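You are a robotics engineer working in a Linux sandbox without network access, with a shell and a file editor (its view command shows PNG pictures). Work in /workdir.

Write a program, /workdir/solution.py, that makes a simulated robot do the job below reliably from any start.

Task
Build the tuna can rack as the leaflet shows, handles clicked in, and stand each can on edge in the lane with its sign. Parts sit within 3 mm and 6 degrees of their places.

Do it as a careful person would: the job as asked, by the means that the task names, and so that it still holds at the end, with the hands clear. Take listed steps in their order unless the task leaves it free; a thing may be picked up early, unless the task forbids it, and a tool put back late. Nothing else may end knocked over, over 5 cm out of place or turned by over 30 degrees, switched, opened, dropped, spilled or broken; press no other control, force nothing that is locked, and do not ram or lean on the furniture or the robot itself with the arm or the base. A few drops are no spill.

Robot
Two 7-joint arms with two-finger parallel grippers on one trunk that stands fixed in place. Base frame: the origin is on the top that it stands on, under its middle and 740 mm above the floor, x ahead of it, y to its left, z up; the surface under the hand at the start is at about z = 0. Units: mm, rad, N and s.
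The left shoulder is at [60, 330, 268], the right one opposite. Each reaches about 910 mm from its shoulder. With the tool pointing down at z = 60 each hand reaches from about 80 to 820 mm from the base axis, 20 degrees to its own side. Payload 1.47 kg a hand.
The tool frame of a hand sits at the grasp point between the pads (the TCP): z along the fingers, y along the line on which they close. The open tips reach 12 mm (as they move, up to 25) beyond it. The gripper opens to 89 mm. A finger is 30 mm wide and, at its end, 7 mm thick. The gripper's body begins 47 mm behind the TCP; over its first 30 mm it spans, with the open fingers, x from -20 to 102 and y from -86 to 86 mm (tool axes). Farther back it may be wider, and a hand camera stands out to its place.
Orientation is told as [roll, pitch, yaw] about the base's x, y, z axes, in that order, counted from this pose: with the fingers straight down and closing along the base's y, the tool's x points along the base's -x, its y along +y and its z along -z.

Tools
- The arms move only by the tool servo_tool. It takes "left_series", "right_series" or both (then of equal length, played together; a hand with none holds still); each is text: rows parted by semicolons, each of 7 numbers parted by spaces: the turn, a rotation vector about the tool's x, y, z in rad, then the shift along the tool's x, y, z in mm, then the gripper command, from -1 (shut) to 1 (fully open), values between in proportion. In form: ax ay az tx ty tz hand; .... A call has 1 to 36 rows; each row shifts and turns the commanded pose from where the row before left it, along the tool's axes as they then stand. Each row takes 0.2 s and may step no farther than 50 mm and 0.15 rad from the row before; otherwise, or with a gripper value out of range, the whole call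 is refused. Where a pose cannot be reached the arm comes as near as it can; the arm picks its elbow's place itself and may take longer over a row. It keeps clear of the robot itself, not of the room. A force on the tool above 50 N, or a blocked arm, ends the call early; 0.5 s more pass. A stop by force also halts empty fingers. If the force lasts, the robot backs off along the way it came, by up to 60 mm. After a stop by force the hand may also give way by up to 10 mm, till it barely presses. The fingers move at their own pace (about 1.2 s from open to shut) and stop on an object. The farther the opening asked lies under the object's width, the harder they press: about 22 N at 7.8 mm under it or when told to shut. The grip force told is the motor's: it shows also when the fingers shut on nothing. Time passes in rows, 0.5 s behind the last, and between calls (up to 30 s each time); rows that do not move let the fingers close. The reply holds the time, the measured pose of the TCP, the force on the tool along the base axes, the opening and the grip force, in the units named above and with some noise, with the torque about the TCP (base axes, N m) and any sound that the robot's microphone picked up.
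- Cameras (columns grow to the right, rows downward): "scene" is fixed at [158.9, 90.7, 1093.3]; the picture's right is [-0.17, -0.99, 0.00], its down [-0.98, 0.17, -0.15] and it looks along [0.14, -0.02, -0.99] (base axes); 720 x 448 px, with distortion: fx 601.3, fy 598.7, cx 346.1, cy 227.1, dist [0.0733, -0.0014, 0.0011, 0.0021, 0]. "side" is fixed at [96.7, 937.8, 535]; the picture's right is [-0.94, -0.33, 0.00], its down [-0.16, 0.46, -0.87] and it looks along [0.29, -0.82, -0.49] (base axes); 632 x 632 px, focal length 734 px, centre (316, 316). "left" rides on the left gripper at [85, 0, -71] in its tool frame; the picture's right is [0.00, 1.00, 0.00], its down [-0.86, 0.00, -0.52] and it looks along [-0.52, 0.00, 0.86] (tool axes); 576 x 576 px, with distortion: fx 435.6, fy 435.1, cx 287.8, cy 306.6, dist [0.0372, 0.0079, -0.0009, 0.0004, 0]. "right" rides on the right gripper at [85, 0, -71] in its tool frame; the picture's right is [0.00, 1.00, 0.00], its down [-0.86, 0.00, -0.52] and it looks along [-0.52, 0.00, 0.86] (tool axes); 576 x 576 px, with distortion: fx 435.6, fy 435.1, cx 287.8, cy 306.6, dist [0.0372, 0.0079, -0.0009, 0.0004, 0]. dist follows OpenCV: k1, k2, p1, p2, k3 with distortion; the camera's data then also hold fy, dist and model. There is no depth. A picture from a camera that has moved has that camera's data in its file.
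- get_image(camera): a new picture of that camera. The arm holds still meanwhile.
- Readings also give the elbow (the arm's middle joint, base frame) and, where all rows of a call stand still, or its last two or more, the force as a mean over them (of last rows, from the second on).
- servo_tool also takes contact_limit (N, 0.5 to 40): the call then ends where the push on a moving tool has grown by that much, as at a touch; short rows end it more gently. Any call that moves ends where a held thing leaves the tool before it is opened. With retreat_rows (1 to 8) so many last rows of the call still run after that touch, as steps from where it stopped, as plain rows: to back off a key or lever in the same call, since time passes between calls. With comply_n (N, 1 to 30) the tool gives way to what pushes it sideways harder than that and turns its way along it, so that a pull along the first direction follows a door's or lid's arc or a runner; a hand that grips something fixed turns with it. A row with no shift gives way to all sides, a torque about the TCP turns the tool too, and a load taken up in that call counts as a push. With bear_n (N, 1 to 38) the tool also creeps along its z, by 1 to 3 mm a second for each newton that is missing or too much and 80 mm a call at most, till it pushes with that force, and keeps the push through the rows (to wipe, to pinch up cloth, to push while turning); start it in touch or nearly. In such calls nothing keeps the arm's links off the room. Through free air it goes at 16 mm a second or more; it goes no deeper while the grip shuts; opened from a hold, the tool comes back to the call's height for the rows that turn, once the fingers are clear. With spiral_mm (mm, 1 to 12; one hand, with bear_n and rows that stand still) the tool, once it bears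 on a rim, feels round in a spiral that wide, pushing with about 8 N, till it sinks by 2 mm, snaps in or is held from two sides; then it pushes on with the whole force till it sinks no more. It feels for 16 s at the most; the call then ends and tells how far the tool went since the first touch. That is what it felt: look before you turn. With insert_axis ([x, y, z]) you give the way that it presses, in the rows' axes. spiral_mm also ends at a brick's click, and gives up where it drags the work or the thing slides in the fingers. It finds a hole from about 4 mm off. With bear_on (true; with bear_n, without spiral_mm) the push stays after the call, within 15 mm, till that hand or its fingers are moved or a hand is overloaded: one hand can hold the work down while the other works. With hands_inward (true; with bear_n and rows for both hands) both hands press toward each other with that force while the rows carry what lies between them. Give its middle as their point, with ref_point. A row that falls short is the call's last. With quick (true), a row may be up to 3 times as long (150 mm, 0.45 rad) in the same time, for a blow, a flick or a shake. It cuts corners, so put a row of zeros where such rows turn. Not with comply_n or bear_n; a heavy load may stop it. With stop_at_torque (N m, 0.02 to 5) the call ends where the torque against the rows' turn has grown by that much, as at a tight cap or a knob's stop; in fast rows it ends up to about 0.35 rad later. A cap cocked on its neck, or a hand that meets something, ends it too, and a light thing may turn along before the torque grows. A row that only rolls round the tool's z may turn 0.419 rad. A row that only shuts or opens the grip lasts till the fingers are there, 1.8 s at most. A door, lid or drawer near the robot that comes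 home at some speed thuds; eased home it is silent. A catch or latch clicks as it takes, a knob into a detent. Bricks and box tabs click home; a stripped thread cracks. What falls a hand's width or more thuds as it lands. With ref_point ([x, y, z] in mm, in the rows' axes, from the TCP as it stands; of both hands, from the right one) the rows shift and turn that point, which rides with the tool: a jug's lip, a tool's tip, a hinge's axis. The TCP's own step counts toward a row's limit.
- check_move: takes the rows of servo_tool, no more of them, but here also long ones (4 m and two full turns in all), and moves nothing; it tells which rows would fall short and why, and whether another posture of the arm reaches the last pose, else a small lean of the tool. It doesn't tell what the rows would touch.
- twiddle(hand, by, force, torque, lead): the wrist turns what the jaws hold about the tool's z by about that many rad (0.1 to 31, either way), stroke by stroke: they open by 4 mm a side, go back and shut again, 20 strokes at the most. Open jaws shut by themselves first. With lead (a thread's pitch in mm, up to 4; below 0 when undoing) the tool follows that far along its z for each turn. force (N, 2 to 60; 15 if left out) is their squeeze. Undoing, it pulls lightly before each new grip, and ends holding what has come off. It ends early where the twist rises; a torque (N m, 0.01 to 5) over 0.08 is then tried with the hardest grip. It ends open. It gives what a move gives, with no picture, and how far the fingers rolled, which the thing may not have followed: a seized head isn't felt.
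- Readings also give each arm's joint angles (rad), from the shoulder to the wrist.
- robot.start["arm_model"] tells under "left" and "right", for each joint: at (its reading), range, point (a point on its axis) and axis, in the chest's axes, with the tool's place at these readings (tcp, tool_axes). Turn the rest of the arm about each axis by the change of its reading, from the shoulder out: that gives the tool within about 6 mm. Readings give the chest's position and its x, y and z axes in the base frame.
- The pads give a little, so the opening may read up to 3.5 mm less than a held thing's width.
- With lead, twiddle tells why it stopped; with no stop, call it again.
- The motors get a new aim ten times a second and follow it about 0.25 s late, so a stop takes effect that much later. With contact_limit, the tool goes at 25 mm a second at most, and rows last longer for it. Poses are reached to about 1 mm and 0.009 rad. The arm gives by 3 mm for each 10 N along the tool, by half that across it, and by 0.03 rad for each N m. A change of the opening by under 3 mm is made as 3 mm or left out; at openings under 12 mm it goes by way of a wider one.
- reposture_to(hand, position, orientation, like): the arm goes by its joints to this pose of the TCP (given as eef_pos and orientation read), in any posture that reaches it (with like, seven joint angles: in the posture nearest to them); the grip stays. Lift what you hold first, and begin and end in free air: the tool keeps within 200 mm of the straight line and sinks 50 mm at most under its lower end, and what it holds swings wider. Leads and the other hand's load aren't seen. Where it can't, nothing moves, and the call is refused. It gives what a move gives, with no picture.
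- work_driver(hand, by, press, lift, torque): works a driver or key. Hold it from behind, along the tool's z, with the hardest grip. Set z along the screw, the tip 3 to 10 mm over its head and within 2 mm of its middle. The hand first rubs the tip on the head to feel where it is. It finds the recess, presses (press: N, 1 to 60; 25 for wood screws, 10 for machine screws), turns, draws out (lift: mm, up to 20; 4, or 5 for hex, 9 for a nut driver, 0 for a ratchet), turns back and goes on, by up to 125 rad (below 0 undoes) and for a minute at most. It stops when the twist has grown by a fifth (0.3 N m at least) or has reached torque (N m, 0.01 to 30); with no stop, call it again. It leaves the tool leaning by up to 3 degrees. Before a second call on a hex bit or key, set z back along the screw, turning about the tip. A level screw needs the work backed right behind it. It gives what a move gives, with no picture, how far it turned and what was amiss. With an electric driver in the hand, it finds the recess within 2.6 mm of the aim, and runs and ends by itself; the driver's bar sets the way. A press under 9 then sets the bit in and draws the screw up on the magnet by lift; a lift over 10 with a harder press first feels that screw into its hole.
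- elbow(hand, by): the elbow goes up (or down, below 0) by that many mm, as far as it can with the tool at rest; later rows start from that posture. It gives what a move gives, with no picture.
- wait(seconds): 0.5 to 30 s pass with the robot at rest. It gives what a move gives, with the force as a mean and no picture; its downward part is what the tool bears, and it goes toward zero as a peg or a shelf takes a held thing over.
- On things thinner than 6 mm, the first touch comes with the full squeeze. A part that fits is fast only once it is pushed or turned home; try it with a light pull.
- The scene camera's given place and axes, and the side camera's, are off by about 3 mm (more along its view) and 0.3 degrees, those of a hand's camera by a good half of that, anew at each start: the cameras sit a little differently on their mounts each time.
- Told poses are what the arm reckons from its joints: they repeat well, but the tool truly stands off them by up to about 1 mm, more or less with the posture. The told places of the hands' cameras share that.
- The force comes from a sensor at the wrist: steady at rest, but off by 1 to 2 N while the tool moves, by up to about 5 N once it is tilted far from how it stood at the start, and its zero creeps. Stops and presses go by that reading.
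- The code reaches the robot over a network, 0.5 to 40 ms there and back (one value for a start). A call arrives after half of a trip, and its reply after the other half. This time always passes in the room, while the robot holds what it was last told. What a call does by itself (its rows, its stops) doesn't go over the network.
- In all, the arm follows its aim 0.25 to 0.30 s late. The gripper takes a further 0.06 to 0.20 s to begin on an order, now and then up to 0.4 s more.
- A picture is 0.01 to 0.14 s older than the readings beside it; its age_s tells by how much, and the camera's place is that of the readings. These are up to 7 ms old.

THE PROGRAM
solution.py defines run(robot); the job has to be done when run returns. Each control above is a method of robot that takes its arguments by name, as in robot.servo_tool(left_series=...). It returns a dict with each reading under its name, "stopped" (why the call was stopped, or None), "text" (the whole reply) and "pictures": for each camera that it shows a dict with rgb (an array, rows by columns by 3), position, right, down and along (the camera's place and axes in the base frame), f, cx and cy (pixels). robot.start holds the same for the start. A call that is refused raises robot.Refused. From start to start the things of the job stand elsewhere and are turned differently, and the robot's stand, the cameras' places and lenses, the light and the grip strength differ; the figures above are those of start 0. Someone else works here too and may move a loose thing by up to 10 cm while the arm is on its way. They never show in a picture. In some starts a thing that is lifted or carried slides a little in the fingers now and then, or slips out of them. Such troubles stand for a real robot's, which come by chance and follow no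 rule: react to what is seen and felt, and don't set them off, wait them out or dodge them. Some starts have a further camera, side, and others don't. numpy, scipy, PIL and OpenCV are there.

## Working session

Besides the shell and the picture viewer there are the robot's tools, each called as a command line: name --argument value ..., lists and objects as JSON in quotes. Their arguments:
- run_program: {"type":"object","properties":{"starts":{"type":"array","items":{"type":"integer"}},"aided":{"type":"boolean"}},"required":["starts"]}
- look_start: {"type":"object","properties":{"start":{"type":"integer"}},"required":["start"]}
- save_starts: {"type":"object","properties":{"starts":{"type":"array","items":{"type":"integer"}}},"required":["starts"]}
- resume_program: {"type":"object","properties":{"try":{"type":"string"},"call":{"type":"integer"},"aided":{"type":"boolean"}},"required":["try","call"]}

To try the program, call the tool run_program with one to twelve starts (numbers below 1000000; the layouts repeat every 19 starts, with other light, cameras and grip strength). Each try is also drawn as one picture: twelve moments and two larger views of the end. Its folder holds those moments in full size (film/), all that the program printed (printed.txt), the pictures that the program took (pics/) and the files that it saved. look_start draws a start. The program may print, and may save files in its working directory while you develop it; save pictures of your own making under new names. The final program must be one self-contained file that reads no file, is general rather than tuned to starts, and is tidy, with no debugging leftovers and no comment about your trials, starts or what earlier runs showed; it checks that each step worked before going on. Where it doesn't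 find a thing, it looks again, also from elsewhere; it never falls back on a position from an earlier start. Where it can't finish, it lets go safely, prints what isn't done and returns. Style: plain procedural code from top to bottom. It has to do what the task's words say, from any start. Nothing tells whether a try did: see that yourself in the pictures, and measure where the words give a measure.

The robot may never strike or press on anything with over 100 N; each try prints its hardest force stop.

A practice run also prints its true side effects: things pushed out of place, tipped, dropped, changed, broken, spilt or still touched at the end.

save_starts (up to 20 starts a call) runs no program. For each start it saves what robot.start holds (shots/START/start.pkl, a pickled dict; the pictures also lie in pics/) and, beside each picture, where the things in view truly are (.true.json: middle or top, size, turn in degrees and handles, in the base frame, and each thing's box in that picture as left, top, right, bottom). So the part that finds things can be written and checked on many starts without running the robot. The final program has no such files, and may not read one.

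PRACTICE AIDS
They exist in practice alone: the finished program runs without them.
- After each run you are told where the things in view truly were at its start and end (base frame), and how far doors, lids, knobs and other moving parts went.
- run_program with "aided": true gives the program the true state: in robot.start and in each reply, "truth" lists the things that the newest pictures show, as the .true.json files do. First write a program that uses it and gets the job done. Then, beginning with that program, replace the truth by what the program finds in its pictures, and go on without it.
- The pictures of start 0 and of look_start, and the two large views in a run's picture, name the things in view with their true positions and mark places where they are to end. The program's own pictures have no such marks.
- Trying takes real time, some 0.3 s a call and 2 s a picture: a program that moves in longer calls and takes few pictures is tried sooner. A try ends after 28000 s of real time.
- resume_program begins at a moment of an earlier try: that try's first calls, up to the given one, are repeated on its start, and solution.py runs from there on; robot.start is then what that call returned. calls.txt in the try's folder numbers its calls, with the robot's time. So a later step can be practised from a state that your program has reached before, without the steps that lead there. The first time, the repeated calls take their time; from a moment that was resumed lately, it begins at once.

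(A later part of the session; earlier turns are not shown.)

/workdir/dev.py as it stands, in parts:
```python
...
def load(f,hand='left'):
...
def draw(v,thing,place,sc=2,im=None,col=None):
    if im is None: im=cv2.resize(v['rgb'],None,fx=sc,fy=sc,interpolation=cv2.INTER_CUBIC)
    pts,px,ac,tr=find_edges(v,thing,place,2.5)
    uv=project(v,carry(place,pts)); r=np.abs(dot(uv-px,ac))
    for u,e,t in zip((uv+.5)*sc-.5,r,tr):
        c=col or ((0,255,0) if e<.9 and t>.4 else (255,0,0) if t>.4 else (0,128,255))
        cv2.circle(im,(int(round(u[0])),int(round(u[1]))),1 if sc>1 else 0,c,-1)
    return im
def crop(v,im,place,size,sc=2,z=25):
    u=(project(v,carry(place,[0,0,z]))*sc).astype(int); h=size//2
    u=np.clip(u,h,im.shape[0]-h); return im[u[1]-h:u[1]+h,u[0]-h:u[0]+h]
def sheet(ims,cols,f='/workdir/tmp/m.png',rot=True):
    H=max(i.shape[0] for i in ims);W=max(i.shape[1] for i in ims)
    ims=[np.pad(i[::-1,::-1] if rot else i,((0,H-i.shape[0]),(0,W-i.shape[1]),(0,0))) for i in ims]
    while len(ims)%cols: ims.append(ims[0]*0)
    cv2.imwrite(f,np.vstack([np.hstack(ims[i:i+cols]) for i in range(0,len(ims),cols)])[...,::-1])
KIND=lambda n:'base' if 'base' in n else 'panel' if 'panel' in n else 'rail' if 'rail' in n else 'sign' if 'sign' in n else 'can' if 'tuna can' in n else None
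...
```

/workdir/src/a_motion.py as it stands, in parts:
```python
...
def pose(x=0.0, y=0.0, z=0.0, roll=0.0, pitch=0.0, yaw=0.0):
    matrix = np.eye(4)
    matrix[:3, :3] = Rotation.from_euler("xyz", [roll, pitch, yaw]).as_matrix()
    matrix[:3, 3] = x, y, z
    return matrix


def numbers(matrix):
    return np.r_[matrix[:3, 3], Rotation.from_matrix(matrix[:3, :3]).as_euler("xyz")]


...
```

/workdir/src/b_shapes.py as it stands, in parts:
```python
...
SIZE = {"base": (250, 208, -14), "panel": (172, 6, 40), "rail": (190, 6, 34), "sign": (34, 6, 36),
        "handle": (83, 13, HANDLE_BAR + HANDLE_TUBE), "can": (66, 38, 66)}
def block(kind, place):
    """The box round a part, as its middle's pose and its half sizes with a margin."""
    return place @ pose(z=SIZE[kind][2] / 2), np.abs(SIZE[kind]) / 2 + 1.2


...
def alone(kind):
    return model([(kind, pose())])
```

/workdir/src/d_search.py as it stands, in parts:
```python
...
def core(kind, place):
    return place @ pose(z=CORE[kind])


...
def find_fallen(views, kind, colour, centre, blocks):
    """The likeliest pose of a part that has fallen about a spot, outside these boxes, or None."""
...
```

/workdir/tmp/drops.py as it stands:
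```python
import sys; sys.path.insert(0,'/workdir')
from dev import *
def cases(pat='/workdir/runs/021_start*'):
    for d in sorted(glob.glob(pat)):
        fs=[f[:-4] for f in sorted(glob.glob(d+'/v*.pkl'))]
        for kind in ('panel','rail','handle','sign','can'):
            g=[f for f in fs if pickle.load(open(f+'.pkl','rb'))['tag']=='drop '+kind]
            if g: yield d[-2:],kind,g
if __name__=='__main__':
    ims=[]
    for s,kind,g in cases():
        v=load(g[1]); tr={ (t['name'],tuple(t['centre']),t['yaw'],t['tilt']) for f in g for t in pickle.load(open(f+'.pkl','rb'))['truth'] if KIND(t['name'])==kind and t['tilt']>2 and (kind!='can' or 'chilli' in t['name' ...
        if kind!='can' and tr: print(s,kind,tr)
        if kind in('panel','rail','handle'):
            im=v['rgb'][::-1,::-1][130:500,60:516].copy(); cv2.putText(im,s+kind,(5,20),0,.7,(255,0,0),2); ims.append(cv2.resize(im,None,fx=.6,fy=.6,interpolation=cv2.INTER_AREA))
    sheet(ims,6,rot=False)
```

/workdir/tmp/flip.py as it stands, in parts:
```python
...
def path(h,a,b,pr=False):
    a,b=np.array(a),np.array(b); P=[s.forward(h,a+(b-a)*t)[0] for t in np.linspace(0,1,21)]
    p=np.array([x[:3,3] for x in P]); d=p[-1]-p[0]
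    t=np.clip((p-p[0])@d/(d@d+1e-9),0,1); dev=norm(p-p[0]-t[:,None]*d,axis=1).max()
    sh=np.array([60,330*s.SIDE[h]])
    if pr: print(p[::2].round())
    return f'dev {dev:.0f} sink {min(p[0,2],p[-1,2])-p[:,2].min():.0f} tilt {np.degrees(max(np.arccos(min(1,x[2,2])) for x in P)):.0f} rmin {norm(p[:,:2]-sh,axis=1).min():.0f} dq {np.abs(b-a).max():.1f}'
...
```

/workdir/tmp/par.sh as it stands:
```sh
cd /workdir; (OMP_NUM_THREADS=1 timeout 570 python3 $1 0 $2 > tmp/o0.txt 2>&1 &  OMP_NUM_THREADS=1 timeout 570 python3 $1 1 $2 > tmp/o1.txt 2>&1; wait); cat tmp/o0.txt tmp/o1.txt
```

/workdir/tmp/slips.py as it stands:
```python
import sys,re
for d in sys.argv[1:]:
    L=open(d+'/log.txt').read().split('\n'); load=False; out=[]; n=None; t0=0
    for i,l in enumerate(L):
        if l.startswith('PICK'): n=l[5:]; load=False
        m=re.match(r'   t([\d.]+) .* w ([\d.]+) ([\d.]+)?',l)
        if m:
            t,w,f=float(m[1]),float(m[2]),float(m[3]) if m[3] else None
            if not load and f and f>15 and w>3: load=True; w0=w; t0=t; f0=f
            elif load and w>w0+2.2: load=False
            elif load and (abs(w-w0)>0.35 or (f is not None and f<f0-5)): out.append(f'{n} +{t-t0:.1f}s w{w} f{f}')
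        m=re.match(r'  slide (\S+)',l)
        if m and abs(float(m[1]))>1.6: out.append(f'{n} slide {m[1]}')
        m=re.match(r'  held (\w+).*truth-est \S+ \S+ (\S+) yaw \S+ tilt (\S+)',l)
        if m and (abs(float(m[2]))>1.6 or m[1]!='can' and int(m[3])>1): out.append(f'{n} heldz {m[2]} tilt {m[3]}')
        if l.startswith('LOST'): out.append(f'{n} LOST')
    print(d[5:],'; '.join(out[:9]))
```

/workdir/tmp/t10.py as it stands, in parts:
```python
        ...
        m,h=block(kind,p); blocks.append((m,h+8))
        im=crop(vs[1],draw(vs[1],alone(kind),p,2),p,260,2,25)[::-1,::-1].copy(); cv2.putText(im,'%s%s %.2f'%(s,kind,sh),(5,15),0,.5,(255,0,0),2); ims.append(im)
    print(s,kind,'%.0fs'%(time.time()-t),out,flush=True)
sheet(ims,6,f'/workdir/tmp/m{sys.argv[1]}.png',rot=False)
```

View /workdir/tmp/m.png

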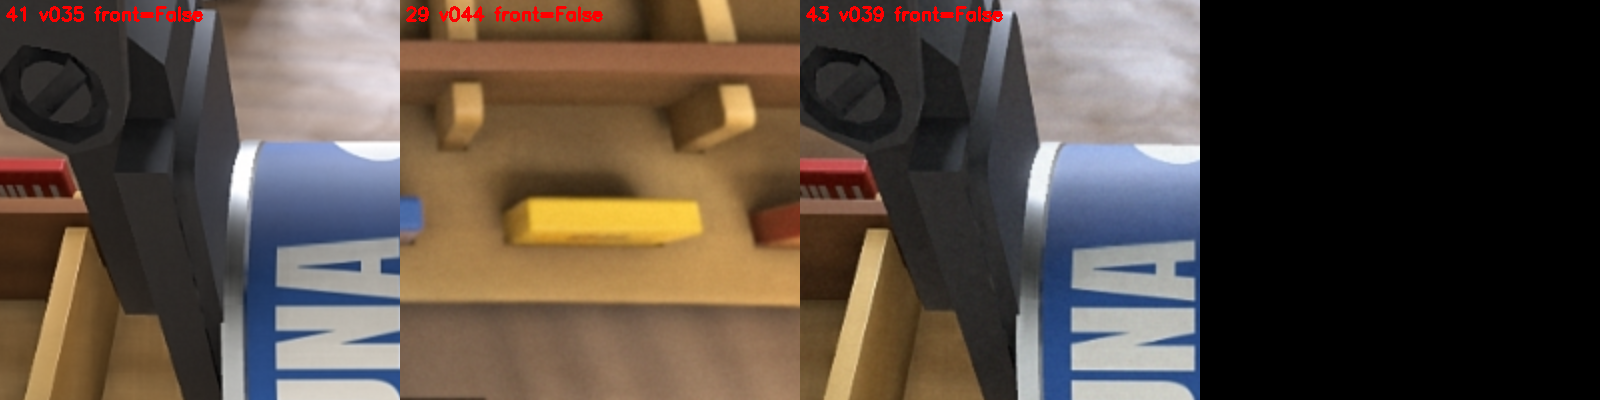

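```bash
cd /workdir && for k in panel rail handle sign; do echo $k; grep -h "pressed $k" runs/01[89]_start*/log.txt | awk '{printf "%s:%s ",$3,$5}'; echo; done | cut -c1-900; grep -h -o "'heard': '[^']*'" runs/01[89]_start*/log.txt | sort | uniq -c; python3 tmp/slips.py | cut -c1-200 | tail -30; grep -A9 "INSERT handle" runs/019_start41/log.txt | head -12 | cut -c1-210
```

```text
panel
8:-1.3 8:-1.3 8:-1.5 8:-0.8 8:-0.9 8:-1.1 8:-1.7 8:-1.2 8:-1.2 8:-1.6 8:-1.3 8:-1.4 8:-1.3 8:-1.2 8:-1.3 8:-1.1 8:-1.0 8:-0.7 8:-1.2 8:-0.7 8:-1.1 8:-1.4 8:-1.4 8:-1.1 8:-1.5 8:-1.6 8:-1.4 8:-1.6 8:-1.1 8:-1.4 8:-1.3 8:-0.6 8:-1.3 8:-1.8 8:-1.3 8:-1.3 8:-1.3 8:-1.5 8:-1.6 8:-1.3 8:-0.5 8:-0.5 8:-0.8 8:-0.8 8:-1.1 8:-1.3 8:-1.4 8:-1.2 8:-1.3 8:-1.3 8:-0.9 8:-0.8 8:-1.0 8:-0.6 8:-0.5 8:0.0 8:-0.2 8:-0.5 8:0.1 8:-0.8 8:-0.9 8:-1.3 8:-1.0 8:-1.1 8:-1.3 8:-1.4 8:-1.1 
rail
8:-1.0 8:-1.0 8:-0.9 8:-1.3 8:-1.7 8:-1.3 8:-1.2 8:-1.2 8:-0.6 8:-0.9 8:-1.0 8:-0.8 8:-1.0 8:-0.3 8:-1.5 8:-1.7 8:-1.2 8:-0.8 8:-0.3 8:-1.0 8:-1.0 8:-1.3 8:-0.1 8:-1.3 8:-0.8 8:-1.7 8:-0.8 
handle
8:-1.0 35:-0.3 8:-0.8 8:-1.0 8:-1.2 8:-1.5 8:-0.6 8:-0.6 8:-0.4 8:-0.4 8:-1.0 8:-1.1 8:-1.1 8:-0.9 8:-0.9 8:-1.0 8:-0.5 8:-0.3 8:-0.9 8:-0.8 8:-0.6 8:-0.4 8:-1.1 8:-0.4 
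sign
8:-1.4 8:-1.0 8:-0.9 8:-1.5 8:-1.1 8:-1.5 8:-1.6 8:-1.6 8:-1.0 8:-1.0 8:-1.0 8:-0.8 8:-1.1 8:-1.1 8:-1.2 8:-1.2 8:-1.6 8:-1.0 8:-1.2 8:-1.2 8:-1.0 8:-1.0 8:-1.6 8:-1.3 8:-1.4 8:-1.5 8:-1.8 8:-1.4 8:-1.4 8:-1.5 8:-1.8 8:-1.9 8:-1.8 
     24 'heard': 'snap'
  INSERT handle
   t276.4 l  rel [-9.9 -0.3 16.1 | -3 -0 1] off [0.1 -0.0 0.1 | -3 -0 1] F 0.0 -0.3 -0.3 T 0.05 0.0 -0.01 w 11.6 26.8   
   t277.4 l  rel [0.1 -0.1 12.3 | -3 -0 1] off [0.1 0.1 0.3 | -3 -0 1] F 0.1 0.0 -0.4 T 0.0 0.02 0.0 w 11.6 27.0 {'contact_limit': 15}  
   t279.5 l  rel [-0.2 0.0 1.2 | -3 -0 1] off [-0.2 0.2 -0.0 | -3 -0 1] F -0.1 -0.2 0.9 T 0.05 0.01 0.0 w 11.6 26.7 {'contact_limit': 5} TOUCH 
   t281.0 l  rel [0.7 -0.3 -0.0 | -5 -0 1] off [0.7 0.0 0.0 | -5 -0 1] F -0.2 -0.3 -2.1 T 0.1 0.02 0.01 w 11.6 26.7 {'contact_limit': 18} TOUCH {'heard': 'snap'}
  -> True
   t282.2 l [293.7 159.0 66.8 | 7 0 -3068] off [-0.7 0.3 1.1 | -5 -0 1] F 0.1 -0.1 -0.2 T 0.01 0.01 0.0 w 19.6 0.1   
   t283.6 l [292.6 158.1 106.5 | -2 -2 -3068] off [0.0 0.4 1.0 | -2 -2 1] F 0.1 -0.4 -0.1 T 0.04 0.0 0.0 w 19.6 0.1   
   t284.8 l [292.6 158.3 106.3 | -2 0 -3068] off [0.0 0.2 0.8 | -2 0 1] F 0.1 -0.2 -0.4 T 0.03 0.02 0.01 w 0.0 21.8   
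   t287.1 l [292.7 158.3 86.4 | -2 -2 -3068] off [-0.1 0.2 0.0 | -2 -2 1] F -0.5 0.1 0.9 T 0.04 -0.01 0.01 w 0.0 20.7 {'contact_limit': 8} TOUCH 
--
  INSERT handle
```

```bash
cd /workdir && cat > tmp/t12.py <<'E'
import sys; sys.path.insert(0,'/workdir/tmp')
from drops import *
C=[c for c in cases() if c[1] in('panel','rail')]
ims=[]
for s,kind,g in C[int(sys.argv[1])::2]:
    vs=[load(f) for f in g]; c=np.mean([v['hand'][:2,3] for v in (vs[0],vs[-1])],0); t=time.time()
    tr={(tuple(t['centre']),t['yaw'],t['tilt']) for v in vs for t in v['truth'] if KIND(t['name'])==kind and t['tilt']>2}
    if not tr: continue
    base=vs[0]['base']; blocks=[block('base',base)]
    for v in vs:
        for t_ in v['truth']:
            if KIND(t_['name'])==kind and t_['tilt']<=2: m,h=block(kind,pose(*t_['centre'][:2],t_['centre'][2]-SIZE[kind][2]/2,yaw=np.radians(t_['yaw']))); blocks.append((m,h+3))
    p,sh=find_fallen(vs,kind,None,c,blocks)
    print(s,kind,'%.0fs'%(time.time()-t),'%.2f'%sh,None if p is None else (core(kind,p)[:3,3].round(1),np.degrees(numbers(p)[3:]).round()),tr,flush=True)
    if p is not None:
        im=crop(vs[1],draw(vs[1],alone(kind),p,1),p,300,1,20)[::-1,::-1].copy(); cv2.putText(im,'%s%s %.2f'%(s,kind,sh),(5,15),0,.5,(255,0,0),2); ims.append(im)
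sheet(ims,6,f'/workdir/tmp/m{sys.argv[1]}.png',rot=False)
E
sh tmp/par.sh tmp/t12.py; python3 -c "
import cv2,numpy as np
cv2.imwrite('/workdir/tmp/m.png',np.vstack([cv2.imread('/workdir/tmp/m%d.png'%i) for i in (0,1)]))"
```

```text
38 panel 59s 0.52 (array([396.5, 337.7,  12.7]), array([ 90.,   0., 178.])) {((397.0, 338.0, 13.0), -2.0, 90)}
40 panel 58s 0.58 (array([364.3, 436. ,  24.2]), array([-93.,  -0.,  -0.])) {((365.0, 437.0, 25.0), 0.0, 93)}
41 panel 60s 0.61 (array([398.3, 288.2,  12.7]), array([89., -0.,  3.])) {((419.0, 324.0, 30.0), 2.0, 6), ((400.0, 288.0, 13.0), 3.0, 90)}
20 rail 61s 0.69 (array([210.6, 304.6,  21.6]), array([-91.,  -3.,  89.])) {((211.0, 305.0, 22.0), -90.0, 90)}
50 rail 61s 0.62 (array([219. , 431.1,  18.9]), array([64., -0., 89.])) {((220.0, 430.0, 19.0), -91.0, 65), ((241.0, 480.0, 27.0), -90.0, 5)}
```

View /workdir/tmp/m.png

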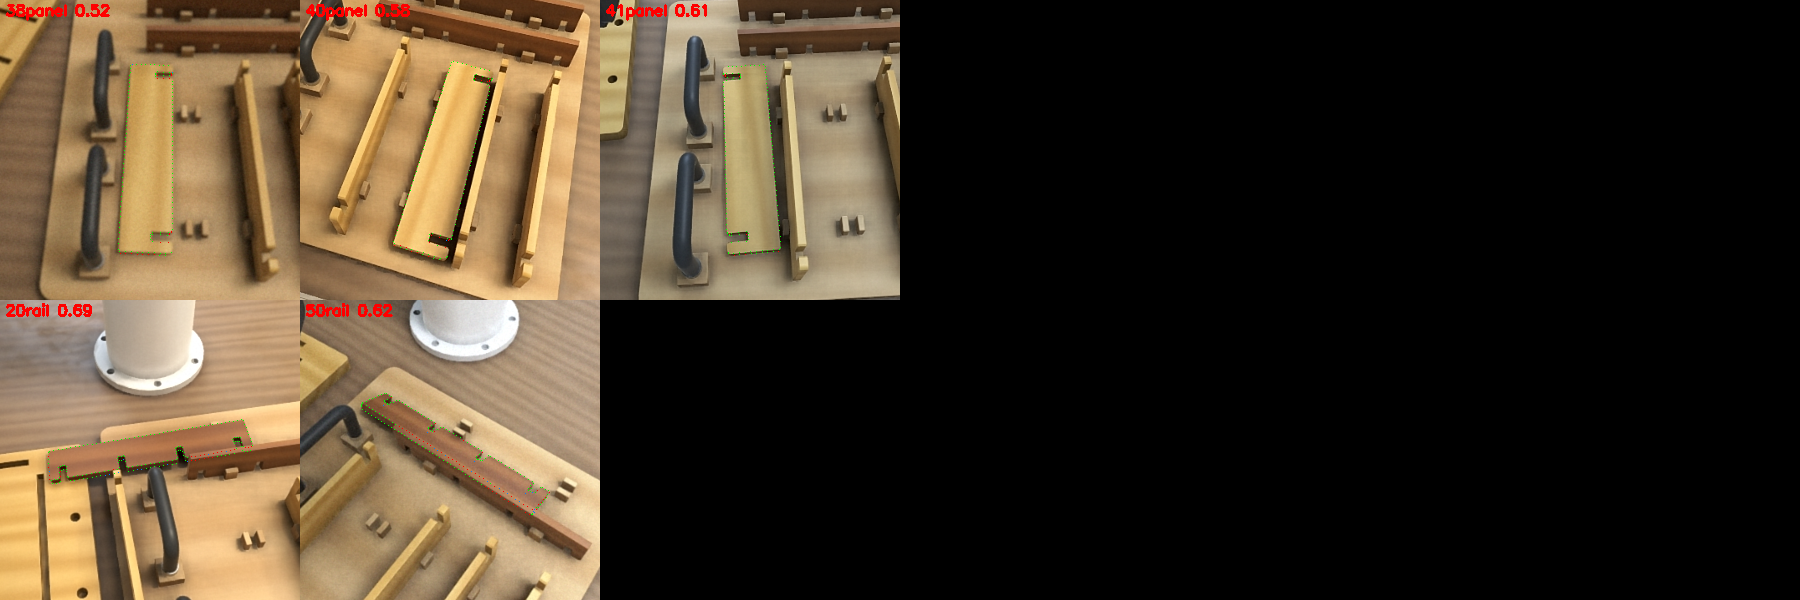

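```bash
cd /workdir && cat tmp/slips.py; for f in runs/01[5-9]_start*/log.txt; do python3 - $f <<'E'
import sys,re
n=0;out=[];cur=''
for l in open(sys.argv[1]):
    if l.startswith('PICK'): n+=1; cur=l.split()[2]
    if l.startswith('LOST'): out.append(f'{n}:{cur}:LOST')
    m=re.match(r'  slide (\S+)',l)
    if m and float(m[1])>2: out.append(f'{n}:{cur}:slide{m[1]}')
print(sys.argv[1][5:-8],n,out) if out else None
E
done
```

```text
import sys,re
for d in sys.argv[1:]:
    L=open(d+'/log.txt').read().split('\n'); load=False; out=[]; n=None; t0=0
    for i,l in enumerate(L):
        if l.startswith('PICK'): n=l[5:]; load=False
        m=re.match(r'   t([\d.]+) .* w ([\d.]+) ([\d.]+)?',l)
        if m:
            t,w,f=float(m[1]),float(m[2]),float(m[3]) if m[3] else None
            if not load and f and f>15 and w>3: load=True; w0=w; t0=t; f0=f
            elif load and w>w0+2.2: load=False
            elif load and (abs(w-w0)>0.35 or (f is not None and f<f0-5)): out.append(f'{n} +{t-t0:.1f}s w{w} f{f}')
        m=re.match(r'  slide (\S+)',l)
        if m and abs(float(m[1]))>1.6: out.append(f'{n} slide {m[1]}')
        m=re.match(r'  held (\w+).*truth-est \S+ \S+ (\S+) yaw \S+ tilt (\S+)',l)
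        if m and (abs(float(m[2]))>1.6 or m[1]!='can' and int(m[3])>1): out.append(f'{n} heldz {m[2]} tilt {m[3]}')
        if l.startswith('LOST'): out.append(f'{n} LOST')
    print(d[5:],'; '.join(out[:9]))
019_start29 17 ['1:panel:slide3.2', '2:panel:slide3.6']
019_start43 18 ['1:panel:LOST', '4:panel:slide2.8']
019_start46 5 ['2:panel:slide3.1', '3:panel:LOST']
019_start48 6 ['5:rail:LOST']
019_start49 7 ['2:panel:slide4.9', '5:rail:LOST']
```

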